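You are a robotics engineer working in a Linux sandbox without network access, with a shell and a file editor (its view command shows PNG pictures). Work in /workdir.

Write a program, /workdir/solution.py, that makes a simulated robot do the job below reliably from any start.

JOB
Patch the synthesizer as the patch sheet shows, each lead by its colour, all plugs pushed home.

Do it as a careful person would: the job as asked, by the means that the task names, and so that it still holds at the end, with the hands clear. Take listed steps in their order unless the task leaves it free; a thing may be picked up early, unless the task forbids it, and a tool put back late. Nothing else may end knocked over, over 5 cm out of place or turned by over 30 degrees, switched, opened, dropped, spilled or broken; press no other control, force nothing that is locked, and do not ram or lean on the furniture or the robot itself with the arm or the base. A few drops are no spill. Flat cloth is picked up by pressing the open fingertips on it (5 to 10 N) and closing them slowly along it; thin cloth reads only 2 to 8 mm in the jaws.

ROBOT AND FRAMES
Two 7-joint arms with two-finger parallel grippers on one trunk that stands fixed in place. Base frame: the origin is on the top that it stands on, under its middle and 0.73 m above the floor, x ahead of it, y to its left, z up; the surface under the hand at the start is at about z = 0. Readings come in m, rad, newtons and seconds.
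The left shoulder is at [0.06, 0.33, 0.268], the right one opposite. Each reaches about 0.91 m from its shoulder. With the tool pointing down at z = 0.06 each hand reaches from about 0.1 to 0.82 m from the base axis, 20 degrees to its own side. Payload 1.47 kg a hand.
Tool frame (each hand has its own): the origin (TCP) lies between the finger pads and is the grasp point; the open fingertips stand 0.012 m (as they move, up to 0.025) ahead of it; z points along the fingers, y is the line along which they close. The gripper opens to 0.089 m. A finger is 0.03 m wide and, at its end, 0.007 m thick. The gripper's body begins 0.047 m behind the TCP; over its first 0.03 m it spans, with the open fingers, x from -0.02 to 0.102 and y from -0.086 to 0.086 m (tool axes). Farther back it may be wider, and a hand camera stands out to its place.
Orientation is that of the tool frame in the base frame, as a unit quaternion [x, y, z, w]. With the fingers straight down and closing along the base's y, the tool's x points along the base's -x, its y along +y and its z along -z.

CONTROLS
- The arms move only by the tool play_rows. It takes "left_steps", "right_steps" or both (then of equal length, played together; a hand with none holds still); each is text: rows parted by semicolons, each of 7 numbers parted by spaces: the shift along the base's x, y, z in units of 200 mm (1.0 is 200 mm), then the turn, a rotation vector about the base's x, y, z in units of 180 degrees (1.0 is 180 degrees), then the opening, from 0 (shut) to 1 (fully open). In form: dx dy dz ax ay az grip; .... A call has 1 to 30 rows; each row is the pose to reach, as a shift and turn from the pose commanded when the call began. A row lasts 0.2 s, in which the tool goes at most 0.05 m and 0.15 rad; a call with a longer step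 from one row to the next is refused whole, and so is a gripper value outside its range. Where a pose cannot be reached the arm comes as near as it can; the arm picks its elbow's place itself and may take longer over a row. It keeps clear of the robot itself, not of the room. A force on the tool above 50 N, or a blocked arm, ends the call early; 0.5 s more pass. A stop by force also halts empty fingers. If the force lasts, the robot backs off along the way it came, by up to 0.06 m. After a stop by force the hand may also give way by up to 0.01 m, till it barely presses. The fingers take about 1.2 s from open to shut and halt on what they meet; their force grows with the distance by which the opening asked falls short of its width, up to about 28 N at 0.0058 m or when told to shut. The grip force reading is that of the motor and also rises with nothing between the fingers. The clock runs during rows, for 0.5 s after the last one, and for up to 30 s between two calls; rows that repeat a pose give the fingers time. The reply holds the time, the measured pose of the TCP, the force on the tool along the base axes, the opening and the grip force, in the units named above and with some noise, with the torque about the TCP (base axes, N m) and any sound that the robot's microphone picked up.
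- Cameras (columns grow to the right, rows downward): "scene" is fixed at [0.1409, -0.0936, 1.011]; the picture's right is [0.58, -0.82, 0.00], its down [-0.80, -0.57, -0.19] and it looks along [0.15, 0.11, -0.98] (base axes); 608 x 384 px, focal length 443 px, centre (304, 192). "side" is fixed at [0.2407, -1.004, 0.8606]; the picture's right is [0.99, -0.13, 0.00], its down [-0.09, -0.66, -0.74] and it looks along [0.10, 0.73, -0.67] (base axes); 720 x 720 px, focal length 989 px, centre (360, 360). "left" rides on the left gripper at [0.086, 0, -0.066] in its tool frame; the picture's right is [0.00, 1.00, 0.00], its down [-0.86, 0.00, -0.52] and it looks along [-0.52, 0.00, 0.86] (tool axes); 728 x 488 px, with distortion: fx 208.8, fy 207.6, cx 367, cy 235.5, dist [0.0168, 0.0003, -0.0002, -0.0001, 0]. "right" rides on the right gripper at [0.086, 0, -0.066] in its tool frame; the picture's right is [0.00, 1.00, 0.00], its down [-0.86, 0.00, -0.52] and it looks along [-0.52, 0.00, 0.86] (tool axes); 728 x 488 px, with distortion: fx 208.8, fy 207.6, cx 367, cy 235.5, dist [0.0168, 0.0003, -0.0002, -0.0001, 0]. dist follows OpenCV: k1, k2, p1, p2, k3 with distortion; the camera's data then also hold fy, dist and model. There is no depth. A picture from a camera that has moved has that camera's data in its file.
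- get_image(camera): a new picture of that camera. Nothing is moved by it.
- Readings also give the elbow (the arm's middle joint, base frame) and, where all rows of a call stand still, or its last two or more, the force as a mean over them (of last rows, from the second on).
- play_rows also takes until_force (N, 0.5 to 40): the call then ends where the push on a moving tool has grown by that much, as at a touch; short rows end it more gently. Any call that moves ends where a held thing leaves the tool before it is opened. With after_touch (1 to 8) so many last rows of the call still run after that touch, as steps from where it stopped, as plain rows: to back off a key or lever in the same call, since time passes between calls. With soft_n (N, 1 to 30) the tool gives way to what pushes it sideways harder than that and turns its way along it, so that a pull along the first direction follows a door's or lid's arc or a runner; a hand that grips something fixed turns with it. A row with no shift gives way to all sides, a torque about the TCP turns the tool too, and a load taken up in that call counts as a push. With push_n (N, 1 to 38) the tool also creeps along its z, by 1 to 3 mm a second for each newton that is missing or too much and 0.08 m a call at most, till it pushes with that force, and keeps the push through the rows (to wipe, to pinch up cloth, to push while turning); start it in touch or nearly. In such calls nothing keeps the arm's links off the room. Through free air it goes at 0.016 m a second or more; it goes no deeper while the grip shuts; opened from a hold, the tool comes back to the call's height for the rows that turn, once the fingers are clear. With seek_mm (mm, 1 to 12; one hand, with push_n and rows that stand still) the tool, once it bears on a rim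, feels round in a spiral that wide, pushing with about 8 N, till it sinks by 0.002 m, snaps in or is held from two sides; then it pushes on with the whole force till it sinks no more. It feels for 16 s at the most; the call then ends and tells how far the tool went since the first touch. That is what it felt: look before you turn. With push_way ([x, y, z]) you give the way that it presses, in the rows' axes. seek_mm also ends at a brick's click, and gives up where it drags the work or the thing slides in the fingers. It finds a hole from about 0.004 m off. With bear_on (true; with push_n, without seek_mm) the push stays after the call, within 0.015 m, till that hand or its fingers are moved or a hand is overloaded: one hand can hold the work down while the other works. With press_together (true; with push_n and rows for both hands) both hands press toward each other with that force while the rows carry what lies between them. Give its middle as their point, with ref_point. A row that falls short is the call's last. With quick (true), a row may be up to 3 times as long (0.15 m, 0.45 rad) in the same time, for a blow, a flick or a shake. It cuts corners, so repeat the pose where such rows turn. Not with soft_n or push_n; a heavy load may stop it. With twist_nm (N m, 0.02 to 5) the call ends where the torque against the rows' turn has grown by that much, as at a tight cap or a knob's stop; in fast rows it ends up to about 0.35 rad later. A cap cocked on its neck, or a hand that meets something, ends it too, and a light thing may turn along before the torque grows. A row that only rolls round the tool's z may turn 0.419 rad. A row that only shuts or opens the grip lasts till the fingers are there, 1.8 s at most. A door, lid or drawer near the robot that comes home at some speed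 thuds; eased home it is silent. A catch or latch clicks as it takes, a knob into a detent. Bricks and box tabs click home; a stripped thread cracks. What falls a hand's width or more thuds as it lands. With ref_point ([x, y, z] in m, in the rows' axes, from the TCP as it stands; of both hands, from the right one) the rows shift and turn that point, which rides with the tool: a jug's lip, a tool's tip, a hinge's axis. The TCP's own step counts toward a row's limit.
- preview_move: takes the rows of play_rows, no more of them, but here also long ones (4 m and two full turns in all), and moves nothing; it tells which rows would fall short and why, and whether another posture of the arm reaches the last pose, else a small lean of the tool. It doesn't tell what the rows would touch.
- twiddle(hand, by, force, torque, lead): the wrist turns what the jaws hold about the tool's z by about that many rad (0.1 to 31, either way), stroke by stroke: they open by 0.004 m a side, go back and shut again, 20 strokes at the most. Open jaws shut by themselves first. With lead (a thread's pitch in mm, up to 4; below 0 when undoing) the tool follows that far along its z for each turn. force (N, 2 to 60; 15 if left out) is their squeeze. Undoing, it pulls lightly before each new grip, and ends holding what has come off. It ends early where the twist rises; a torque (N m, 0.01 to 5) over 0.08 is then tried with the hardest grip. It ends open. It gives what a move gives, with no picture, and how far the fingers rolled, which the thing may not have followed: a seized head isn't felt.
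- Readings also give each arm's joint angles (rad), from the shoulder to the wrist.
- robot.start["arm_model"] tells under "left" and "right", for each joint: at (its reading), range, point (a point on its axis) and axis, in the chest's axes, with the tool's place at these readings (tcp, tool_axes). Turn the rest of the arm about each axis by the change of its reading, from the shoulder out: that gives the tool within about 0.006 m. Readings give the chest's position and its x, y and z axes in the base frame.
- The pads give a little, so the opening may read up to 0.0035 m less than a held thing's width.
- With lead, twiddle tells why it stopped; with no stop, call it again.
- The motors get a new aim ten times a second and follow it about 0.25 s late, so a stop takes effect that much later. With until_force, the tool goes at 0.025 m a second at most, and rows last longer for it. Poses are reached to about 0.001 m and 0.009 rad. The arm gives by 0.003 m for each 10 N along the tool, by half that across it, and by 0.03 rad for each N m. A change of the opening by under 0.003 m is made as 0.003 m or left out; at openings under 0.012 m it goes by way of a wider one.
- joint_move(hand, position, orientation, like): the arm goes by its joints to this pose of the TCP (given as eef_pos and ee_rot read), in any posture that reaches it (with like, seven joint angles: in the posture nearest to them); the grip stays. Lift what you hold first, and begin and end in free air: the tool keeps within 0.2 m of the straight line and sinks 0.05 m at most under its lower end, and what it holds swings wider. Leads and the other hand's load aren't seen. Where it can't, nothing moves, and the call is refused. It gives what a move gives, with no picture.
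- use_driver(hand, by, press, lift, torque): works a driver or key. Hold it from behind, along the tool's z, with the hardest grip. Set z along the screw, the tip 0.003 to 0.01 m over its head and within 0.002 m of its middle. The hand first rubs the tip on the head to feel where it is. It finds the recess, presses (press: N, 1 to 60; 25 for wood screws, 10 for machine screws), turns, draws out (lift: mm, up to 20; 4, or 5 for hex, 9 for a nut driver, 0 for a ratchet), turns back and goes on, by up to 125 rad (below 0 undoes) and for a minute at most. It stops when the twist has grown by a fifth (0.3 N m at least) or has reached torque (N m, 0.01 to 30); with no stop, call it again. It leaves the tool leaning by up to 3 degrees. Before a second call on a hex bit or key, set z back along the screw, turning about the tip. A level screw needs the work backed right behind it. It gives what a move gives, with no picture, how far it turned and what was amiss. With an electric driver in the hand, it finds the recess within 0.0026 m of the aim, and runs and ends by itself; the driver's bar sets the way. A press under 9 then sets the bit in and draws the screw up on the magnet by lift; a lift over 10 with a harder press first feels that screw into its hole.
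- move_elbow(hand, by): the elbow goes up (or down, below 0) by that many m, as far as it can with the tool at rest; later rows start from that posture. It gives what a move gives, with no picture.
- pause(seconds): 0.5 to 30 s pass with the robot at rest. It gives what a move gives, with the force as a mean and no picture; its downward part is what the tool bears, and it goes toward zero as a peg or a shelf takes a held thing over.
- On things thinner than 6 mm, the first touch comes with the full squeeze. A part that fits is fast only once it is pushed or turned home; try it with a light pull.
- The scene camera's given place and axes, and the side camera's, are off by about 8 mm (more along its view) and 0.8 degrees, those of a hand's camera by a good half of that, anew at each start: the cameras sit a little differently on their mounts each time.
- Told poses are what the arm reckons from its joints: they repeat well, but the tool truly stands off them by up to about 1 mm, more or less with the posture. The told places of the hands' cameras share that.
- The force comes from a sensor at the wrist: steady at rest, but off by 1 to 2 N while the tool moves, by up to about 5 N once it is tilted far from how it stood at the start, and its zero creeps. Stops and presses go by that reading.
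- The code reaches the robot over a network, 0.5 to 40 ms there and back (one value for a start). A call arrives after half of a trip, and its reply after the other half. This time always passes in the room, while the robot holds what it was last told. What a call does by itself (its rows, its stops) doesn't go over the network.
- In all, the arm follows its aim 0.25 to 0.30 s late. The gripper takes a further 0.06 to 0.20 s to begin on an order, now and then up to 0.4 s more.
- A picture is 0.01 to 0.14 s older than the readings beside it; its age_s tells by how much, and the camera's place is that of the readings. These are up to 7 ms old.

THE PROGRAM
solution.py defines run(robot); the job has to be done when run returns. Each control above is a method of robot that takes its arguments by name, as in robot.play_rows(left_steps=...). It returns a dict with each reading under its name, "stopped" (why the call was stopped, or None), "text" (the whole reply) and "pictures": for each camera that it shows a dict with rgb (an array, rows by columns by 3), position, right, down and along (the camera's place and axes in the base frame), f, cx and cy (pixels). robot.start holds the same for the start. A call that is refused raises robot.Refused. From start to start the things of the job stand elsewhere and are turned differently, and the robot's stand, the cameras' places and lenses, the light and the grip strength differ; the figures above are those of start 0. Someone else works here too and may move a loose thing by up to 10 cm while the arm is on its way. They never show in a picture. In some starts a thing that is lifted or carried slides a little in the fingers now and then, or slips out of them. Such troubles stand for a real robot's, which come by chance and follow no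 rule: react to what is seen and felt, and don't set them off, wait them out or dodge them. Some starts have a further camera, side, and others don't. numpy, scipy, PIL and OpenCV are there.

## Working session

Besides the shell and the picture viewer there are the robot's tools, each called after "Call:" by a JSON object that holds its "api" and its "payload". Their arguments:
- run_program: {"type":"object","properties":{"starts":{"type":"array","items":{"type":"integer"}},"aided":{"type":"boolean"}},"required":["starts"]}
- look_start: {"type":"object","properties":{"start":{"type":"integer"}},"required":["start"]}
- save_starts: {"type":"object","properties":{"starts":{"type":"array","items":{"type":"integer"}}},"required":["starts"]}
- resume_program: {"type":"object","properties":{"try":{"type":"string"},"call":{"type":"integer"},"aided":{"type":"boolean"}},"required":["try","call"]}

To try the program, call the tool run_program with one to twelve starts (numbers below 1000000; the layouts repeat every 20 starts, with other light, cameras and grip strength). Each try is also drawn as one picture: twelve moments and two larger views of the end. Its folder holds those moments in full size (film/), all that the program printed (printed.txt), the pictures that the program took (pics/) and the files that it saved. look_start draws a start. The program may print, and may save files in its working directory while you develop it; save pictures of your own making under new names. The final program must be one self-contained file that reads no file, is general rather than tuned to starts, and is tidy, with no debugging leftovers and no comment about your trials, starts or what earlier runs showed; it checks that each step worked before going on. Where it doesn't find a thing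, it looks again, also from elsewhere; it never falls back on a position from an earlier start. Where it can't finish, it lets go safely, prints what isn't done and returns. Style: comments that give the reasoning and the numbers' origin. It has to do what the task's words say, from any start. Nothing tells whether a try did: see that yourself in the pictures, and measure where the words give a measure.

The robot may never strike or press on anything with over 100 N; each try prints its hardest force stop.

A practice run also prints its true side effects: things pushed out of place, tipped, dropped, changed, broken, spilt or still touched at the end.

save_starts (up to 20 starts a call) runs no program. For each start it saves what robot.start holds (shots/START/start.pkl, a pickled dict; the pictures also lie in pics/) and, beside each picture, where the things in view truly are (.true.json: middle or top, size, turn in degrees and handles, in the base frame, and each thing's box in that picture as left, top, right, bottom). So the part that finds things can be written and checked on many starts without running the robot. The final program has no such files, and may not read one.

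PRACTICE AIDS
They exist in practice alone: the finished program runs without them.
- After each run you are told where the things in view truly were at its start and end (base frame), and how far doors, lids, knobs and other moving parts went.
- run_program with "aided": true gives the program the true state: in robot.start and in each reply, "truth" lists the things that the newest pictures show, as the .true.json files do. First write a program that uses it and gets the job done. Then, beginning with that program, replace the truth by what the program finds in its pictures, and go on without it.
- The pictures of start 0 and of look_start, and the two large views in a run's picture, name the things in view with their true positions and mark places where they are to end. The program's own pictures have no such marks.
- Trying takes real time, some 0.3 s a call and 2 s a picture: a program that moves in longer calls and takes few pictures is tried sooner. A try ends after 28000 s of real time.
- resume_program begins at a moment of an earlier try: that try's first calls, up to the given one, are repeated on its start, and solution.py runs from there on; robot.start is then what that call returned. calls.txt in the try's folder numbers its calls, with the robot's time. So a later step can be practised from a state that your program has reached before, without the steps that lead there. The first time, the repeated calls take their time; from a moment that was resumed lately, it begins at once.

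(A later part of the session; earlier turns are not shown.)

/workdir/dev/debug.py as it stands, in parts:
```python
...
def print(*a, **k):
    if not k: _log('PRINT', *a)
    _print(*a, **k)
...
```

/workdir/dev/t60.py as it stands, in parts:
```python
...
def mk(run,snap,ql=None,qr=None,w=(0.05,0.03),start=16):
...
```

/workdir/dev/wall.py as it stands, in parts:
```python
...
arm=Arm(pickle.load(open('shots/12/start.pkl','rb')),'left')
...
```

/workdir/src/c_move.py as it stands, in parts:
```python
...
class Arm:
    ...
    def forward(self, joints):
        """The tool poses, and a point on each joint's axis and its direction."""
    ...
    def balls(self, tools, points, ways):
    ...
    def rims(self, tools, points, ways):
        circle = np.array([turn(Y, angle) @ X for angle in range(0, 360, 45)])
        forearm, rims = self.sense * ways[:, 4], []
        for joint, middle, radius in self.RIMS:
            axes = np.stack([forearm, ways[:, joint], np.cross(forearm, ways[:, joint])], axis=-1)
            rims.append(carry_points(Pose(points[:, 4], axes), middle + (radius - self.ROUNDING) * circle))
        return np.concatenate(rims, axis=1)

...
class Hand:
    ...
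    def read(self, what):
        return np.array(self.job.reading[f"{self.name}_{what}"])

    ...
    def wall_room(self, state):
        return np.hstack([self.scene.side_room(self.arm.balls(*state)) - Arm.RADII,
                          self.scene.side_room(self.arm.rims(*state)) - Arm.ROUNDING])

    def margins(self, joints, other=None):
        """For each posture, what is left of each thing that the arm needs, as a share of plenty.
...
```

```bash
cd /workdir && cat > dev/t69.py <<'P'
exec(open('dev/t60.py').read().split("if __name__")[0])
job=mk('042_start470',5,start=10); h=job.left
print(job.scene.doorpost)
for q in ([0.52,-0.54,0.06,2.82,0.15,1.29,-2.93],[0.6,-0.24,0,2.91,0.17,0.89,-2.96],[0.59,-0.33,0,2.9,0.15,0.99,-2.94]):
    st=h.arm.forward(np.array(q)); r=h.wall_room(st)[0]; i=r.argmin()
    pts=np.concatenate([h.arm.balls(*st)[0],h.arm.rims(*st)[0]])
    print(q,'room',np.sort(r)[:5],np.argsort(r)[:5],pts[i],'elbow',st[1][0,3], h.margins(np.array([q])))
P
python3 dev/t69.py; cat dev/wall.py | head -40; sed -n 596,607p runs/042_start470/log.txt | cut -c1-150; sed -n 624,632p runs/042_start470/log.txt | cut -c1-150; for s in 462 463 472; do ./sm 042_start$s; done
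```

```text
[0.064 0.477 0.   ]
[0.52, -0.54, 0.06, 2.82, 0.15, 1.29, -2.93] room [0.023 0.023 0.025 0.028 0.031] [15 22 21  2 16] [0.04  0.448 0.528] elbow [-0.033  0.38   0.546] [[ 0.379  5.379  4.61   1.072 12.51  10.807  0.555  2.683  1.74 ]]
[0.6, -0.24, 0, 2.91, 0.17, 0.89, -2.96] room [0.024 0.025 0.033 0.035 0.036] [18 17 19  2 16] [0.073 0.438 0.575] elbow [0.045 0.341 0.565] [[ 0.43   3.255  4.6    1.32  12.615 11.238  0.235  2.526  1.766]]
[0.59, -0.33, 0, 2.9, 0.15, 0.99, -2.94] room [0.013 0.013 0.017 0.021 0.023] [18 17 19  2 16] [0.049 0.454 0.569] elbow [0.022 0.355 0.562] [[ 0.034  3.773  4.628  1.346 12.659 11.4    0.294  2.524  1.753]]
exec(open('dev/clean.py').read()); import pickle,glob,re,json
np.set_printoptions(precision=3,suppress=True,linewidth=200)
arm=Arm(pickle.load(open('shots/12/start.pkl','rb')),'left')
RIMS=((4,-0.3425,0.097,-0.0775,0.048),(4,-0.3425,-0.052,-0.0775,0.048),(4,-0.30,0.097,-0.04,0.048),(4,-0.26,0.097,0,0.048),(5,-0.075,0.07,0,0.039),(5,0,0.073,0,0.039),(5,0,-0.038,0,0.039))
a=np.radians(np.arange(0,360,20))
def pts(q):
    T,p,w=arm.forward(np.array(q,float)); out=[]
    for l,x,y,z,R in RIMS:
        f=-w[:,4]; h=w[:,3 if l==4 else 5]; A=np.stack([f,h,np.cross(f,h)],-1)
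        out.append(carry_points(Pose(p[:,4],A),np.c_[x+(R-0.015)*np.cos(a),y+0*a,z+(R-0.015)*np.sin(a)]))
    return np.concatenate(out,1)
im=np.zeros((900,1300,3),np.uint8); k=3500
px=lambda P:np.c_[(P[:,0]+0.42)*k,(0.62-P[:,1])*k].astype(int)
C=[]
for f in sorted(glob.glob('runs/*/log.txt')):
    n=int(re.search(r'start(\d+)',f).group(1))%20
    s=np.array([t for t in json.load(open(f'shots/{n}/pics/000_scene.true.json'))['things'] if t['name']=='desktop synthesizer'][0]['centre'][:2]+[0])
    Q=[]
    for l in open(f):
        m=re.search(r'(joint|play_) l .* q \[([^]]*)\]',l)
        if not m: continue
        q=np.array(m.group(2).split(),float)
        if 'leant' in l:
            if 'blocked' in l: C.append((n,pts(q)[0]-s))
        else: Q.append(q)
    if Q:
        P=(pts(Q)-s).reshape(-1,3); P=P[P[:,1]>0.44]
        for p in px(P): cv2.circle(im,tuple(map(int,p)),int(0.015*k),(0,90,0),-1)
for n,P in C:
    m=np.zeros(im.shape[:2],np.uint8)
    for p in px(P): cv2.circle(m,tuple(map(int,p)),int(0.015*k),1,-1)
    cv2.drawContours(im,cv2.findContours(m,cv2.RETR_EXTERNAL,cv2.CHAIN_APPROX_NONE)[0],-1,{0:(255,255,0),2:(0,0,255),6:(255,0,255),10:(0,255,255)}[n],1)
for y in np.arange(0.4,0.6,0.02): j=int((0.62-y)*k); im[j,::6]=200; cv2.putText(im,'%.2f'%y,(0,j),0,0.5,(255,255,255))
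for x in np.arange(-0.4,-0.06,0.05): j=int((x+0.42)*k); im[::6,j]=200; cv2.putText(im,'%.2f'%x,(j,20),0,0.5,(255,255,255))
cv2.rectangle(im,tuple(map(int,px(np.array([[-0.253,0.5]]))[0])),tuple(map(int,px(np.array([[-0.184,0.6]]))[0])),(255,255,255),1)
cv2.imwrite('mine/z.png',im[:720])
[ 831]   <- choose_grip 0.5s left c[0.2056 0.1567 0.0165] ax[-0.992  0.129 -0.   ] open 0.023 cost 5.98 held [-0.0421  0.      0.0054] [ 0.91 -0.    0
[ 831] take blue
[ 832]     play_ l #368 t883 [0.5605, 0.3297, 0.5723] q [-0.01 -0.45  0.01  1.95  0.01  0.7  -2.3 ]  F [0.0, 0.0, -0.1] w 0.0223  ['head pan, tilt: [-
[ 832]     joint l #369 t885 [0.3724, 0.1714, 0.377] q [ 0.21 -0.56  0.15  2.16  0.16  1.38 -2.62] dq0.04 F [0.4, -0.3, 0.3] w 0.0223  ['head pan, til
[ 833]     joint l #370 t886 [0.1774, 0.1601, 0.314] q [ 0.3  -0.66  0.3   2.32  0.3   1.88 -2.88] dq0.01 F [0.1, -0.5, 0.1] w 0.0223  ['head pan, til
[ 833]     joint l #371 t887 [0.178, 0.1599, 0.2223] q [ 0.38 -0.62  0.3   2.56  0.31  1.61 -2.88] dq0.01 F [0.6, -0.1, 0.3] w 0.0223  ['head pan, til
[ 833]     joint l #372 t888 [0.1782, 0.16, 0.1547] q [ 0.43 -0.53  0.31  2.71  0.32  1.37 -2.88] dq0.01 F [0.1, -0.3, 0.1] w 0.0223  ['head pan, tilt
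[ 835]     play_ l #373 t894 [0.1778, 0.1603, 0.0686] q [ 0.44 -0.3   0.35  2.82  0.35  1.02 -2.91]  F [0.3, -0.3, 0.4] w 0.0223 4 ['head pan, tilt: [
[ 836]     view 58 left [0.127 0.176 0.176]
[ 836]   <- fit_plug 0.1s ([58], 'blue', 'c[0.2044 0.156  0.0165] ax[-0.995  0.101  0.   ]', [[1.0, 0.74]])
[ 836]     play_ l #374 t896 [0.1783, 0.1604, 0.0593] q [ 0.44 -0.26  0.35  2.83  0.35  0.98 -2.91]  F [0.0, -0.1, 0.2] w 0.0223 3 ['head pan, tilt: [
[ 837]     play_ l #375 t899 [0.1784, 0.1603, 0.0379] q [ 0.44 -0.17  0.36  2.84  0.35  0.88 -2.92]  F [0.2, 0.1, 1.2] w 0.0223 3 ['head pan, tilt: [-
[ 852] PRINT Trouble: the left arm was stopped: stopped in row 13 (left hand): the arm was blocked (forearm on something outside); the commanded pose 
[ 852] let_go blue
[ 853]     play_ l #385 t924 [0.191, 0.2114, 0.2208] q [ 0.53 -0.68  0.03  2.62  0.13  1.62 -2.89]  F [0.4, -0.3, 0.3] w 0.0202 3 ['head pan, tilt: [-
[ 855]     play_ l #386 t928 [0.1919, 0.2112, 0.314] q [ 0.52 -0.68  0.03  2.36  0.13  1.88 -2.87]  F [0.3, -0.1, 0.6] w 0.0202 3 ['head pan, tilt: [-
[ 855] let_go blue
[ 855] SNAP 6 clock 928.4
[ 855] plug_in blue
[ 855]     joint l #387 t930 [0.5011, 0.2629, 0.4759] q [ 0.17 -0.51 -0.02  2.05  0.01  1.   -2.43] dq0.04 F [0.4, -0.3, 0.2] w 0.0202  ['head pan, ti
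[ 856]     joint l #388 t931 [0.5603, 0.3298, 0.5718] q [-0.01 -0.45  0.01  1.95  0.01  0.71 -2.3 ] dq0.01 F [0.4, -0.3, 0.0] w 0.0202  ['head pan, ti
== 042_start462
0@103 red d-r OUT3 s x push_home snap 
1@236 red g-r regrip IN0 s x push_home snap 
2@421 green d-r IN3 s ssnap 
3@558 green g-l regrip OUT5 s x push_home snap 
4@756 blue d-r OUT0 s x push_home snap 
5@904 blue g-l draw_out 
6@986 blue g-l regrip "Trouble: the left arm finds no way for the plug." lay_down 
7@1111 blue g-l regrip IN2 s ssnap 
8@1308 yellow d-r IN5 s ssnap 
9@1433 yellow g-r draw_out 
10@1532 yellow g-r regrip OUT1 s x push_home snap "The right hand is held back on its way up." "The right hand is held back on its way up." "The right hand is held back on its way up." inspect "All four leads are patched." END 
== 042_start463
0@74 red d-r OUT3 s x push_home snap 
1@193 red g-r regrip IN0 s ssnap 
2@355 green d-l IN3 s ssnap 
3@475 green g-l regrip OUT5 s ssnap 
4@653 blue d-l IN2 s ssnap 
5@784 blue g-r regrip  t831 the held thing left the tool "Trouble: the plug slipped out of the grip." 
6@843 blue g-l regrip OUT0 "The blue plug did not find its jack." regrip "Trouble: something is in the other hand's way." lay_down "A cord has tugged at the hand." "A cord has tugged at the hand." "A cord has tugged at the hand." "Laying the blue plug down: the cord is caught." 
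7@1196 blue thud g-l regrip OUT0 s ssnap 
8@1400 yellow d-r IN5 s ssnap 
9@1517 yellow g-r draw_out 
10@1601 yellow g-r regrip OUT1 s x push_home snap inspect "All four leads are patched." END 
== 042_start472
0@87 red d-r OUT3 s x push_home snap 
1@203 red g-r regrip IN0 s x push_home  t378 the force on the tool passed its limit at 50 N (the readings are from after the stop) inspect 
2@416 green d-l "A cord has tugged at the hand." IN3 s ssnap 
3@600 green g-l regrip OUT5 s ssnap 
4@765 blue d-l "A cord has tugged at the hand." IN2 s ssnap 
5@942 blue g-r draw_out 
6@1018 blue g-r regrip OUT0 s x push_home snap 
7@1208 yellow d-r IN5 s x push_home snap 
8@1339 yellow g-r draw_out 
9@1409 yellow g-r regrip OUT1 s x push_home snap push_home snap inspect "All four leads are patched." END 
```

```bash
cd /workdir && ls && wc -l src/*.py && cat build.sh rs sm sg && ls dev | head -150
```

```text
build.sh
dev
lg
mine
mont.py
pics
pk
rs
runs
sg
shots
sm
solution.py
src
start0
   139 src/a_head.py
   447 src/b_see.py
   651 src/c_move.py
   949 src/d_job.py
  2186 total
#!/bin/bash
# build.sh [final]
cd /workdir; cat src/a_head.py src/b_see.py src/c_move.py src/d_job.py > dev/clean.py
if [ "$1" = final ]; then cp dev/clean.py solution.py; else cat dev/clean.py dev/debug.py > solution.py; fi
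python3 -m pyflakes dev/clean.py 2>/dev/null; python3 -c "import ast;ast.parse(open('/workdir/solution.py').read())"; wc -l dev/clean.py
#!/bin/bash
# rs RUN SNAP [extra.py]: build a debug solution that resumes from a snapshot; prints the call number
cd /workdir; ./build.sh >/dev/null
python3 - "$@" <<'P'
import sys,glob,pickle
d=glob.glob('/workdir/runs/%s*'%sys.argv[1])[0]; s=pickle.load(open(d+'/snaps.pkl','rb'))[int(sys.argv[2])]
t=open('solution.py').read().replace('_RESUME = None','_RESUME = %r'%pickle.dumps(s))
if len(sys.argv)>3: t+=open(sys.argv[3]).read()
open('solution.py','w').write(t)
n=[l.split() for l in open(d+'/calls.txt')]
print(d.split('/')[-1],'clock',s['clock'],[(a[0],a[3]) for a in n if abs(float(a[1])-s['clock'])<0.06])
P
#!/usr/bin/env python3
# sm RUN: one line per attempt
import sys,glob,re
for d in sorted(glob.glob('/workdir/runs/%s*'%sys.argv[1])):
    print('==',d.split('/')[-1],end=''); go=False
    try: L=open(d+'/log.txt').read().split('\n')
    except OSError: continue
    for l in L:
        l=re.sub(r'^\[ *\d+\] *','',l); o=None
        if m:=re.match(r'SNAP (\d+) clock (\d+)',l): print('\n%s@%s'%m.groups(),end=' '); go=True
        elif m:=re.match(r'plug_in (\w+)',l): o=m.group(1)
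        elif m:=re.match(r'<- choose_(direct|grip) \S+ \(?.?(left|right)',l): o=m.group(1)[0]+'-'+m.group(2)[0]
        elif m:=re.match(r"find_hole \('(\w+)', (\d)",l): o=''.join(m.groups())
        elif l.startswith('PRINT'): o='"'+l[6:110]+'"'
        elif l.startswith('NOTE'):
            t=re.match(r'NOTE (t\d+)',l).group(1); o=' '.join(re.findall(r"heard: ([^']*)",l)+re.findall(r"'(the \w+ \w+ leant[^']*)",l))
            if 'first touch' in l: o='s'+o
            elif 'stopped' in l: o+=' '+t+' '+re.search(r"stopped[^:]*: ([^;']*)",l).group(1)
        elif l.startswith('play_') and 'first touch' in l and 'stopped' not in l: o='x'
        elif l.startswith('SYNTH') and go: o=l[:50]
        elif re.match(r'(push_home|draw_out|lay_down|inspect|regrip|REFUSED|Traceback|\w*Error|END)',l): o=l.split()[0]
        elif m:=re.match(r'synth \d+ False',l): o=l
        if o: print(o,end=' ')
    print()
#!/bin/bash
# sg RUN SNAP [regex] [width]: the log of one attempt
awk -v s="SNAP $2 " -v e="SNAP $(($2+1)) " 'index($0,s){p=1} index($0,e){p=0} p' /workdir/runs/$1*/log.txt | sed -E "s/^\[ *[0-9]+\] *//; s/'hardest press.*//; s/dq0.0[0-3]//; s/\['stopped in row ([0-9]+) \((left|right) hand\): /[r\1 /; s/  +/ /g" | grep -E "${3:-.}" | cut -c1-${4:-200}
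base0.py
base1.py
c1.py
c2.py
carve.py
carve2.py
clean.py
debug.py
e1.py
e2.py
e3.py
e4.py
e5.py
e50.py
e51.py
e52.py
e53.py
e54.py
e55.py
e6.py
ed.py
h1.py
h10.py
h11.py
h12.py
h13.py
h14.py
h15.py
h16.py
h17.py
h18.py
h2.py
h3.py
h4.py
h5.py
h6.py
h7.py
h8.py
h9.py
high_q.pkl
insp.pkl
k1.py
k2.py
k3.py
k4.py
k5.py
k6.py
k7.py
k8.py
k9.py
kin.py
m1.py
m2.py
m3.py
m4.py
m5.py
m6.py
old
old10
old11
old2
old3
old4
old5
old6
old7
old8
old9
p1.py
p2.py
p3.py
p4.py
pp.py
rv.py
sight.pkl
t1.py
t2.py
t3.py
t4.py
t40.py
t41.py
t42.py
t43.py
t44.py
t45.py
t46.py
t47.py
t48.py
t49.py
t5.py
t60.py
t61.py
t62.py
t63.py
t64.py
t65.py
t66.py
t67.py
t68.py
t69.py
trace_cord.py
v1.py
v2.py
wall.py
x_flip.py
x_flip2.py
x_flip3.py
x_look.py
```

```bash
cd /workdir && cat src/a_head.py && cat src/c_move.py
```

```text
"""Patch a desktop synthesizer as its patch sheet shows.

The hand cameras find the panel, calibrate themselves on its jack rings and read the sheet.
A lead's first plug is taken by its barrel with the hand leaning over the cord, so that it can be
stood upright over its jack. A plug that lies too awkwardly for that, as the second one mostly
does, is taken as it lies; the other hand then holds its pin while the fingers swing in line
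with it. The tip feels for the jack, and the plug is pushed until it is heard to snap home.
At the end the cameras check that every plug stands in its jack at the height of home.

Lengths are in metres, forces in newtons, and angles in degrees except for the joints'.
"""
import contextlib
import functools
import itertools
from collections import namedtuple

import cv2
import numpy as np
from scipy.optimize import least_squares
from scipy.spatial.transform import Rotation

X, Y, Z = np.eye(3)
RANDOM = np.random.default_rng(0)
DOWN = np.diag([-1.0, 1.0, -1.0])  # the tool's axes with the fingers straight down

# The things, as measured in rectified pictures. The synthesizer's frame has its origin on the
# bench under the middle of the case, with x away from the robot and y to the left.
BOARD_Z, PANEL_Z = 0.009, 0.0665
BOARD = ((-0.160, -0.370, -0.1), (0.160, 0.370, BOARD_Z))
DOORPOST = (-0.256, 0.5, 0)  # where the wall at the bench's left end gives way to a doorway
ROOM_DEPTH = 0.62            # from there to the framed boards on the wall behind the bench
CASE = ((-0.098, -0.164, -0.1), (0.098, 0.164, PANEL_Z))
CHEEKS = (((-0.098, 0.150, -0.1), (0.098, 0.164, 0.070)),
          ((-0.098, -0.164, -0.1), (0.098, -0.150, 0.070)))
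KNOBS = ((0.036, -0.137, 0.0), (0.060, 0.137, 0.081))
ROWS = {"OUT": -0.006, "IN": -0.061}
JACKS = {(row, column): np.array([x, 0.125 - 0.05 * column, PANEL_Z])
         for row, x in ROWS.items() for column in range(6)}
RING = (0.0040, 0.0086)  # inner and outer radius of the bright ring round a jack

# The sheet leans back by 60 degrees and draws the six modules in the panel's own order.
SHEET_WIDTH, SHEET_LENGTH, SHEET_LEAN = 0.42, 0.304, 60
SHEET_PITCH, SHEET_ROWS, SHEET_HEADER = 0.0645, {"OUT": 0.1746, "IN": 0.124}, 0.254

# A plug, along its axis from the middle of its coloured barrel toward the tip.
TAIL, SHOULDER, COLLAR, TIP = -0.0305, -0.0165, 0.0185, 0.0485
BARREL_RADIUS, PIN_RADIUS = 0.0075, 0.0032
HOME_Z = PANEL_Z + COLLAR  # the barrel's middle once the collar is down on the jack
# Most cords of seated plugs arch up to 0.17 m, but between two plugs a loop can stand 0.28 m high.
OVER_PLUGS, OVER_CORDS, OVER_LOOPS = 0.125, 0.195, 0.285
# How far apart a lead's two tails may be taken: its 0.42 m, less the bends round the fingers.
LEASH = 0.32
TUG = 3.5  # over the force reading's noise in motion, and a third of what drags the synthesizer

# Each lead's hue with its tolerance, and the saturation that tells it from the most similar
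# things near by (the wall and the board's rim for yellow, the bench mat for green). In the
# hand's shadow the light is warmer, which takes green down to a hue of about 104.
COLOURS = {"red": (358, 14, 0.47), "yellow": (49, 11, 0.54),
           "green": (126, 31, 0.42), "blue": (226, 24, 0.40)}

Plug = namedtuple("Plug", "centre axis")  # the barrel's middle, and the way the tip points
Pose = namedtuple("Pose", "at axes")      # a frame's origin and its axes as columns

# A hand camera's nominal place in its tool frame (right, down and along as columns).
CAMERA = Pose(np.array([0.086, 0, -0.066]),
              np.array([[0, 1, 0], [-0.856, 0, -0.517], [-0.517, 0, 0.856]]).T)


class Trouble(Exception):
    """A step did not work; the caller may look again and retry."""


class Refusal(Trouble):
    """The robot would not make a move, and has stayed where it was."""


def unit(v):
    return v / np.linalg.norm(v, axis=-1, keepdims=True)


def turn(axis, degrees):
    return Rotation.from_rotvec(np.radians(degrees) * unit(np.asarray(axis, float))).as_matrix()


def angle_between(a, b):
    return np.degrees(np.arccos(np.clip(np.sum(unit(a) * unit(b), axis=-1), -1, 1)))


def turn_between(a, b):
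    """The rotation vector (rad) that takes the axes a to the axes b."""
    return Rotation.from_matrix(b @ a.T).as_rotvec()


def to_world(frame, points):
    return np.asarray(points) @ frame.axes.T + frame.at


def to_frame(frame, points):
    return (np.asarray(points) - frame.at) @ frame.axes


def box_corners(box):
    return np.array(list(itertools.product(*zip(*box))))


def box_distance(points, box):
    low, high = np.array(box)
    beyond = np.maximum(low - points, points - high)
    return np.linalg.norm(np.maximum(beyond, 0), axis=-1) + np.minimum(beyond.max(axis=-1), 0)


def segment_distance(points, a, b):
    share = np.clip((points - a) @ (b - a) / np.sum((b - a) ** 2), 0, 1)
    return np.linalg.norm(points - a - share[..., None] * (b - a), axis=-1)


def plug_points(plug, start=TAIL, end=TIP):
    return plug.centre + np.linspace(start, end, 10)[:, None] * plug.axis


def gripper_boxes(opening):
    """The gripper's outline in the tool frame, measured in side views; the fingertips first."""
    w = opening / 2
    finger = [((-0.0155, w, 0.012), (0.0155, w + 0.007, 0.025)),
              ((-0.0155, w, -0.018), (0.0155, w + 0.0135, 0.012)),
              ((-0.012, w, -0.030), (0.012, w + 0.022, -0.018)),
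              ((-0.012, w, -0.038), (0.012, w + 0.036, -0.030)),
              ((-0.012, w, -0.075), (0.012, w + 0.050, -0.038))]
    boxes = []
    for (x0, y0, z0), (x1, y1, z1) in finger:
        boxes += [((x0, y0, z0), (x1, y1, z1)), ((x0, -y1, z0), (x1, -y0, z1))]
    return boxes + [((-0.026, -0.040, -0.075), (0.026, 0.040, -0.050)),   # palm
                    ((-0.038, -0.052, -0.158), (0.038, 0.052, -0.075)),   # body
                    ((-0.038, -0.038, -0.200), (0.038, 0.038, -0.158)),   # flange
                    ((-0.057, -0.017, -0.122), (-0.035, 0.017, -0.084)),  # box on the body
                    ((0.035, -0.013, -0.130), (0.085, 0.013, -0.090)),    # camera bracket
                    ((0.076, -0.013, -0.100), (0.108, 0.013, -0.068))]    # camera


# ---------------------------------------------------------------------------------- moving

@functools.lru_cache(maxsize=None)
def gripper_points(opening):
    """Points over the gripper's outline; the first 16 are the corners of the fingertips."""
    boxes = gripper_boxes(opening)
    points = [box_corners(box) for box in boxes[:2]]
    for box in boxes[2:]:
        ticks = [np.linspace(a, b, int(np.ceil((b - a) / 0.02)) + 1) for a, b in zip(*box)]
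        grid = np.array(list(itertools.product(*ticks)))
        points.append(grid[box_distance(grid, box) > -1e-6])
    return np.concatenate(points)


def stack(poses):
    return Pose(np.array([pose.at for pose in poses]), np.array([pose.axes for pose in poses]))


def carry_points(tools, points):
    """Points given in the tool frame, for each of a stack of tool poses."""
    return tools.at[:, None] + points @ tools.axes.transpose(0, 2, 1)


def gaps(a, b):
    """The distance from each point of a to each point of b."""
    return np.linalg.norm(a[..., None, :] - b[..., None, :, :], axis=-1)


def blend(a, b, pivot=np.zeros(3)):
    """Poses after a and up to b, 25 mm or 0.15 rad apart; the tool's point pivot goes straight."""
    start, end, spin = to_world(a, pivot), to_world(b, pivot), turn_between(a.axes, b.axes)
    count = int(max(np.linalg.norm(end - start) / 0.025, np.linalg.norm(spin) / 0.15)) + 1
    poses = []
    for share in np.arange(1, count + 1) / count:
        axes = Rotation.from_rotvec(spin * share).as_matrix() @ a.axes
        poses.append(Pose(start + share * (end - start) - axes @ pivot, axes))
    return poses


def through(marks):
    return [pose for a, b in zip(marks, marks[1:]) for pose in blend(a, b)]


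def raised(pose, by):
    return Pose(pose.at + by * Z, pose.axes)


def shortfall(value, wanted):
    """0 where the value is as large as wanted, rising to 1 where it is nothing."""
    return np.maximum(1 - value / wanted, 0)


def heard(reading, sound):
    return any("heard" in line and sound in line for line in reading["text"].splitlines())


class Scene:
    """Where things are, and how much room they leave."""

    def __init__(self):
        self.synth = self.sheet = None
        self.seated = {}  # jack: colour
        self.loose = {}   # colour: plugs last seen lying about
        self.failed_grips = []  # where the fingertips were in the grips that came to nothing
        self.doorpost = np.array([0.1, 0.42, 0])  # until it is known, as near as the arm allows

    def jack(self, jack):
        return to_world(self.synth, JACKS[jack])

    def ground(self, points, margin=0):
        """The height of the highest surface within a margin of each point's plumb line."""
        local = to_frame(self.synth, points)[..., :2]
        height = np.zeros(local.shape[:-1])
        for low, high in (BOARD, CASE, *CHEEKS):
            height[np.all((local + margin > low[:2]) & (local - margin < high[:2]), axis=-1)] = high[2]
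        return height

    def room(self, points):
        """Each point's distance from the bench, the board, the synthesizer and the sheet."""
        if self.synth is None:
            return points[..., 2] - 0.2  # until it is seen, keep well over the work
        local = to_frame(self.synth, points)
        room = functools.reduce(np.minimum, (box_distance(local, box) for box in
                                             (BOARD, CASE, KNOBS, *CHEEKS)), points[..., 2])
        # Until the sheet is read, all the room behind the board may be taken by it.
        sheet = self.sheet or Pose(to_world(self.synth, 0.16 * X), self.synth.axes)
        paper = Pose(sheet.at, sheet.axes @ turn(Y, -SHEET_LEAN))
        half = SHEET_WIDTH / 2 if self.sheet else 0.5
        return np.minimum(room, box_distance(to_frame(paper, points),
                                             ((0, -half, -0.2), (SHEET_LENGTH, half, 0))))

    def side_room(self, points):
        """Distance from the walls, and from bounds in the doorway and past the bench's open end."""
        x, y, _ = self.doorpost
        return np.min([box_distance(points, ((x, y, -1), (2, 2, 2))), x + ROOM_DEPTH - points[..., 0],
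                       y + 0.12 - points[..., 1], points[..., 1] + 0.66], axis=0)

    @property
    def ceiling(self):
        """The height over all cords."""
        looped = len(set(self.seated.values())) < len(self.seated)
        return OVER_LOOPS if looped else OVER_CORDS

    def cord_room(self, points):
        """Distance from the space that the cords of seated plugs arch through."""
        if not self.seated:
            return np.full(points.shape[:-1], np.inf)
        local = to_frame(self.synth, points)
        wide = ((-0.2, -0.33, 0), (0.2, 0.33, OVER_CORDS - 0.015))
        tall = ((-0.15, -0.2, 0), (0.13, 0.2, self.ceiling - 0.015))
        return np.minimum(box_distance(local, wide), box_distance(local, tall))

    def plug_obstacles(self, but=None):
        """Points along the plugs that stand or lie about."""
        plugs = [Plug(self.jack(jack) + (HOME_Z - PANEL_Z) * Z, -Z) for jack in self.seated]
        plugs += [plug for plugs in self.loose.values() for plug in plugs if plug is not but]
        return np.concatenate([np.zeros((0, 3))] + [plug_points(plug) for plug in plugs])

    def cord_stems(self):
        """Points along the seated plugs' cords, which rise straight for some 4 cm."""
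        return np.array([self.jack(jack) + height * Z for jack in self.seated
                         for height in np.arange(0.055, 0.095, 0.008)]).reshape(-1, 3)

    def hand_room(self, tools, opening, but=None):
        """The least room round the gripper at each tool pose; its tips may touch the ground."""
        points = carry_points(tools, gripper_points(opening))
        room = self.room(points[:, 16:]).min(axis=1)
        if self.synth is None:
            return room
        plugs = gripper_distances(tools, opening, self.plug_obstacles(but)) - BARREL_RADIUS
        return np.minimum(room, plugs.min(axis=1, initial=np.inf))


def gripper_distances(tools, opening, points):
    """The distance of each point from the gripper, at each tool pose."""
    local = (points - tools.at[:, None]) @ tools.axes
    return functools.reduce(np.minimum, (box_distance(local, box) for box in gripper_boxes(opening)))


class Arm:
    """An arm's kinematics, for many postures at once. The third joint is the spare one."""

    SIX, SEVEN = [0, 1, 3, 4, 5, 6], list(range(7))  # the joints without and with the spare one
    BENDS = np.linspace(-0.9, 0.9, 7)  # farther bends bring the shoulder near a singular posture
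    # The arm's shape was carved from its silhouettes. Balls stand for the upper arm, the elbow (2),
    # the forearm's root (2) and tube (2), the wrist's side plate (2) and housing (2), and the hand.
    RADII = np.array([0.06, 0.055, 0.052, 0.052, 0.05, 0.05, 0.05, 0.048, 0.048, 0.048, 0.052,
                      0.055, 0.065, 0.04, 0.03])
    WRIST, FLANGE, PALM = 7, 11, 12  # their places among the balls
    BASE_RADIUS = 0.06
    # The side plates' rounded rims stand out past the balls: each one's hinge, its middle from
    # the wrist (along the forearm, along that hinge and across both), and its radius.
    RIMS = ((3, (-0.3425, 0.097, -0.0775), 0.048), (3, (-0.26, 0.097, 0), 0.048),
            (5, (-0.075, 0.07, 0), 0.039), (5, (0, 0.073, 0), 0.039))
    ROUNDING = 0.015

    def __init__(self, start, name):
        model = start["arm_model"][name]
        chest = Pose(np.array(start["chest position"]), np.array(start["chest axes"]).T)
        self.told = np.array(model["at"])
        self.low, self.high = np.array(model["range"]).T
        self.high[3] = 2.98  # folded farther, the elbow brings the arm too near itself
        self.low[5] = 0.12   # nearly straight, the wrist may be flipped over by joint_move
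        self.points = to_world(chest, model["point"])
        self.ways = unit(np.array(model["axis"]) @ chest.axes.T)
        self.tool = Pose(to_world(chest, model["tcp"]), Rotation.from_matrix(
            chest.axes @ np.array(model["tool_axes"]).T).as_matrix())
        self.crosses = np.array([np.cross(np.eye(3), way) for way in self.ways])
        self.sense = np.sign(self.ways[0, 2])  # one arm's rolling joints count the other way round
        self.side = 1 if name == "left" else -1

    def forward(self, joints):
        """The tool poses, and a point on each joint's axis and its direction."""
        angles = (np.atleast_2d(joints) - self.told)[..., None, None]
        turns = (np.eye(3) + np.sin(angles) * self.crosses
                 + (1 - np.cos(angles)) * (self.crosses @ self.crosses))
        axes, shift = np.tile(np.eye(3), (len(turns), 1, 1)), np.zeros((len(turns), 3))
        points, ways = np.empty((2, len(turns), 7, 3))
        for i in range(7):
< truncated lines 319-506 >
...lane, path = totals.argmin(), []
        for layer, choice in zip(layers[::-1], choices[::-1]):
            path.append(layer[lane])
            lane = choice[lane]
        return np.array(path[::-1]), totals.min()

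    def swing(self, start, end):
        """Postures straight between two, if they keep the hand clear of everything."""
        path = np.linspace(start, end, int(np.abs(end - start).max() / 0.1) + 2)[1:]
        tools = self.arm.forward(path)[0]
        cords = self.scene.cord_room(carry_points(tools, self.outline))
        apart = gripper_distances(tools, self.opening, to_world(self.other.pose, self.other.outline))
        clear = ((cords.min(axis=1) > 0) & (apart.min(axis=1) > 0.02)
                 & (self.scene.hand_room(tools, self.opening) > 0.02))
        # Leaving a tight place is allowed, but not coming into another.
        if clear.argmax() < 4 and clear[clear.argmax():].all():
            return path if np.isfinite(self.costs(path, start=start)).all() else None
        return None

    def way_to(self, goal, tries=0):
        """Postures that lead to a goal: straight, by the parking place, or by random stops."""
        path = self.swing(self.joints, goal)
        if path is not None:
            return path
        stops = [self.parked, self.parked * (1, 1, 1, 1, 1, 1, 0)]
        for share in np.linspace(0.1, 0.7, tries):
            stray = RANDOM.normal(0, 0.25, 7) + RANDOM.normal(0, 0.3) * np.array([-1, 0, 1, 0, 0, 0, 0])
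            stops.append(self.joints + share * (goal - self.joints) + stray)
        reached = [self.joints[None]]
        for stop in stops:
            nearest = np.argmin([np.abs(path[-1] - stop)[:6].max() for path in reached])
            for path in (reached[i] for i in sorted({0, nearest})):
                leg = self.swing(path[-1], stop)
                if leg is not None:
                    reached.append(np.concatenate([path, leg]))
                    rest = self.swing(stop, goal)
                    if rest is not None:
                        return np.concatenate([reached[-1][1:], rest])
                    break
        return None

    def follow(self, path, stray=0.008):
        """Go through a run of postures, in hops from which the run strays but little."""
        path = np.vstack([self.joints, path])
        places = self.arm.forward(path)[0].at
        done = 0
        while done < len(path) - 1:
            hop = done + 1
            while hop < len(path) - 1 and np.abs(path[hop + 1] - path[done]).max() < 0.9:
                straight = np.linspace(path[done], path[hop + 1], 30)
                strays = places[done:hop + 2, None] - self.arm.forward(straight)[0].at
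                if (np.linalg.norm(strays, axis=2).min(axis=1).max() > stray
                        or np.isinf(self.costs(straight[2::3], start=path[done])).any()):
                    break
                hop += 1
            self.hop(self.arm.tool_at(path[hop]), path[hop])
            done = hop

    def hop(self, pose, joints):
        self.job.call("joint_move", hand=self.name, position=pose.at.tolist(),
                      orientation=Rotation.from_matrix(pose.axes).as_quat().tolist(),
                      like=joints.tolist())
        self.check()

    def travel(self, goal):
        """Take the hand up from where it is and over to a posture."""
        self.rise()
        path = self.way_to(goal)
        if path is None:
            self.other.park()
            path = self.way_to(goal, 100)
        if path is None:
            raise Trouble(f"the {self.name} arm has no clear way")
        self.follow(path)

    def choose_parking(self):
        """Where the wall is near, the parked arm has to keep its elbow in."""
        joints, cost = self.best_postures(self.arm.forward(self.PARKED)[0], self.PARKED[None])
        if np.isfinite(cost[0]):
            self.parked = joints[0]

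    @property
    def is_parked(self):
        return np.abs(self.joints - self.parked).max() < 0.2

    def park(self):
        if self.is_parked:
            return
        self.rise()
        for _ in range(3):
            path = self.way_to(self.parked, 150)
            if path is not None:
                self.follow(path)
                return
            # There is more room higher up and toward the parking place.
            way = unit(unit(self.arm.tool_at(self.parked).at - self.pose.at) + Z)
            self.glide(Pose(self.pose.at + 0.05 * way, self.pose.axes))
        raise Trouble(f"the {self.name} arm has no clear way back")

    def headroom(self, pose):
        """How far the hand has to go up from a pose to be over the cords."""
        return self.scene.ceiling - to_world(pose, self.outline)[:, 2].min()

    def way_up(self):
        """Poses up over the cords and the postures for them, if any. At the end of its reach the
        hand has to draw back toward its parking place as it rises."""
        start, by = self.pose, self.headroom(self.pose)
        back = unit((self.arm.tool_at(self.parked).at - start.at) * (1, 1, 0))
        straight = blend(start, raised(start, by))
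        for drift in (0, 0.04, 0.08, 0.14):
            poses = [Pose(pose.at + drift * i / len(straight) * back, pose.axes)
                     for i, pose in enumerate(straight)]
            path, cost = self.route(poses, self.joints)
            if np.isfinite(cost):
                return poses, path
        return straight, None

    def rise(self):
        """Take the hand up over the cords. One that runs round a finger catches on the pad's
        upper edge, so at a tug the hand steps aside, each time another way, and tries again."""
        start = self.pose
        for bearing in (0, 180, 90, 270, 45, 225, 135, 315):
            if self.headroom(self.pose) < 0.012:
                return
            poses, path = self.way_up()
            if path is not None and self.scene.cord_room(to_world(self.pose, self.outline)).min() > 0:
                self.follow(path)
                return
            if self.creep(poses, 3):
                return
            print(f"The {self.name} hand is held back on its way up.")
            step = 0.05 * turn(Z, bearing) @ unit(start.axes[:, 0] * (1, 1, 0) + 1e-6)
            self.slide(Pose(np.append((start.at + step)[:2], self.pose.at[2]), start.axes), touch=3)
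        raise Trouble(f"the {self.name} hand cannot get free of a cord")

    def glide(self, goal, pivot=np.zeros(3)):
        """A straight move that is too long to leave the elbow to the robot."""
        path, cost = self.route(blend(self.pose, goal, pivot), self.joints)
        if not np.isfinite(cost):
            raise Trouble(f"the {self.name} arm has no room for a straight move")
        self.follow(path, 0.002)

    def creep(self, poses, touch=TUG, back=3, step=0.01):
        """Go slowly through the poses, and tell whether that was done without a push or tug of
        touch (N). After one, the hand goes back along its way by so many poses."""
        path, cost = self.route(poses, self.joints)
        trail, before = [self.pose, *poses], self.read("wrist_force")
        for first in range(0, len(poses), 4):
            last = min(first + 4, len(poses))
            touched = self.slide(*poses[first:last], step=step, touch=touch)
            force = self.read("wrist_force")
            # A pull may also build up over several calls, each of which measures anew.
            touched |= (np.linalg.norm(force - before) > touch + 2
                        and np.linalg.norm(force) > np.linalg.norm(before))
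            if touched or np.linalg.norm(self.pose.at - trail[last].at) > 0.012:
                near = min(range(first, last + 1),
                           key=lambda i: np.linalg.norm(trail[i].at - self.pose.at))
                if back:
                    self.creep(trail[:max(near, 1)][::-1][:back], 8, 0)
                return False
            # The robot has picked the elbow's place; swing it back to the planned one.
            if np.isfinite(cost) and np.abs(self.joints - path[last - 1]).max() > 0.25:
                self.bend_to(path[last - 1, 2])
        return True

    def bend_to(self, bend):
        """Swing the elbow round, with the tool at rest."""
        path = self.arm.solve(self.pose, self.arm.bent(self.joints, np.linspace(self.joints[2], bend, 8)))
        if np.isfinite(self.costs(path, start=self.joints)).all():
            with contextlib.suppress(Refusal):  # the tool is in its place either way
                self.follow(path[1:], 0.003)

    def mind_wall(self, goals):
        """In rows the robot turns its joints as little as it can, wherever that takes the elbow.
        If it would be toward the wall, first swing the elbow to where it will stay clear."""
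        bends = np.append(self.joints[2], Arm.BENDS)
        runs = [self.arm.solve(self.pose, self.arm.bent(self.joints, bends))]
        for pose in through([self.pose, *goals]):
            runs.append(self.arm.solve(pose, runs[-1], Arm.SEVEN))
        joints = np.concatenate(runs[1:])
        # At the end of a joint's range, the robot swings the elbow aside by up to 4 cm.
        room = self.wall_room(self.arm.forward(joints))
        room -= 0.04 * (self.arm.slack(joints) < 0).any(axis=1, keepdims=True)
        room = np.nan_to_num(room.reshape(len(runs) - 1, len(bends), -1).min(axis=(0, 2)), nan=-1)
        if -1 < room[0] < 0.02:
            merits = np.minimum(room, 0.035) - 0.01 * np.abs(bends - bends[0])
            merits[np.isinf(self.costs(runs[0], start=self.joints))] = -np.inf
            if merits.argmax() > 0:
                self.bend_to(bends[merits.argmax()])

    def slide(self, *goals, step=0.01, touch=None):
        """Short straight moves. With touch (N) they end at that push, and tell whether they did."""
        if np.linalg.norm(goals[-1].at - self.pose.at) > 0.02:
            self.mind_wall(goals)
        now, rows = self.pose, [np.zeros(6)]
        for goal in goals:
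            row = np.concatenate([goal.at - now.at, turn_between(now.axes, goal.axes)])
            shift, spin = np.linalg.norm((row - rows[-1]).reshape(2, 3), axis=1)
            count = min(int(max(shift / step, spin / 0.08)) + 1, 29 // len(goals))
            rows += list(np.linspace(rows[-1], row, count + 1)[1:])
        rows = np.array(rows[1:] + rows[-1:])  # the last row lets the arm settle
        self.play(rows / np.repeat([0.2, np.pi], 3), **({"until_force": touch} if touch else {}))
        return self.check(touch)

    def feel_down(self, by, step=0.002, touch=3):
        """Go down until something is touched, and tell whether it was. As a stop takes 0.25 s to
        act, steps of 2 mm keep the push on something hard under 20 N."""
        count = int(by / (25 * step)) + 1
        return any(self.slide(raised(self.pose, -by / count), step=step, touch=touch)
                   for _ in range(count))

    def grip(self, opening):
        self.asked, self.held = opening, None
        self.play([np.zeros(6)] * 2)

    def close_on(self, plug, widths):
        """Grip a plug, where it is as thick as something between two widths."""
        self.grip(0)
        if not widths[0] < self.width < widths[1]:
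            raise Trouble(f"the {self.name} hand did not close on the plug")
        self.held, self.span = in_tool(self.pose, plug), self.width

    def press(self, force, rows, **options):
        """Push straight down; tells whether a plug was heard to snap home."""
        self.play([np.zeros(6)] * rows, push_n=force, push_way=[0, 0, -1], **options)
        return heard(self.job.reading, "snap")

    def play(self, rows, **options):
        grip = min(self.asked / 0.089, 1.0)
        text = "; ".join(" ".join(f"{value:.5f}" for value in (*row, grip)) for row in rows)
        self.job.call("play_rows", **{f"{self.name}_steps": text}, **options)

    def check(self, touch=None):
        """Whether the last move ended at the touch asked for; any other stop is trouble."""
        stopped = self.job.reading["stopped"]
        if self.held is not None and self.width < self.span - 0.003:
            raise Trouble("the plug slipped out of the grip")
        if stopped and not (touch is True or touch and "as was asked" in stopped):
            raise Trouble(f"the {self.name} arm was stopped: {stopped}")
        return bool(stopped)

    def look(self):
        picture = self.job.robot.get_image(camera=self.name)["pictures"][self.name]
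        return View(picture, self.camera, [(hand.pose, hand.width) for hand in (self, self.other)])

    def look_at(self, target, distance, dislike):
        """Take the empty hand where its camera sees the target, and take a picture.

        dislike gives a cost for each direction from the target to the camera.
        """
        self.rise()
        ways = np.array([turn(Z, bearing) @ turn(Y, -height) @ X for height in range(25, 90, 10)
                         for bearing in range(0, 360, 15 if height < 60 else 30)])
        eyes = np.concatenate([target + ways * distance * more for more in (1, 1.2, 1.4)])
        eye_costs = np.tile(dislike(ways), 3) + np.repeat([0, 0.4, 0.8], len(ways))
        eye_costs += 5 * behind_case(self.scene.synth, target + 0.008 * Z, eyes)
        tilts = list(itertools.product(range(-30, 91, 30), (-30, -15, 0, 15), (-30, 0, 30)))
        turns = np.array([turn(Z, self.side * yaw) @ turn(Y, pitch) @ turn(X, roll) @ DOWN
                          for yaw, pitch, roll in tilts])
        # The camera's picture is clear of the fingers above its middle row.
        local = (target - eyes)[:, None, None] @ turns @ CAMERA.axes
        right, down = (local[..., 0, i] / np.maximum(local[..., 0, 2], 1e-3) for i in (0, 1))
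        costs = (eye_costs[:, None] + 0.3 * right ** 2 + (down + 0.3) ** 2
                 + 0.2 * (1 + turns[:, 2, 2]))
        places = eyes[:, None] - turns @ CAMERA.at
        lowest = places[..., 2] + (turns[:, 2] @ gripper_points(self.opening).T).min(axis=1)
        cords = self.scene.cord_room(places + 0.025 * turns[..., 2])
        costs[(np.abs(right) > 1) | (down < -0.75) | (down > -0.08) | (lowest < 0.19)
              | (cords < 0.015)] = np.inf
        order = np.argsort(costs, axis=None)[:np.isfinite(costs).sum()]
        for batch in np.array_split(order[:900], 6):
            i, j = np.unravel_index(batch, costs.shape)
            joints, awkward = self.best_postures(Pose(places[i, j], turns[j]))
            totals = costs[i, j] + awkward + 0.15 * np.abs(joints - self.joints).max(axis=1)
            for k in np.argsort(totals)[:12]:
                path = self.way_to(joints[k]) if np.isfinite(totals[k]) else None
                if path is not None:
                    self.follow(path)
                    return self.look()
        if not self.is_parked:
            self.park()
            return self.look_at(target, distance, dislike)
        raise Trouble(f"the {self.name} hand finds no place to look from")
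```

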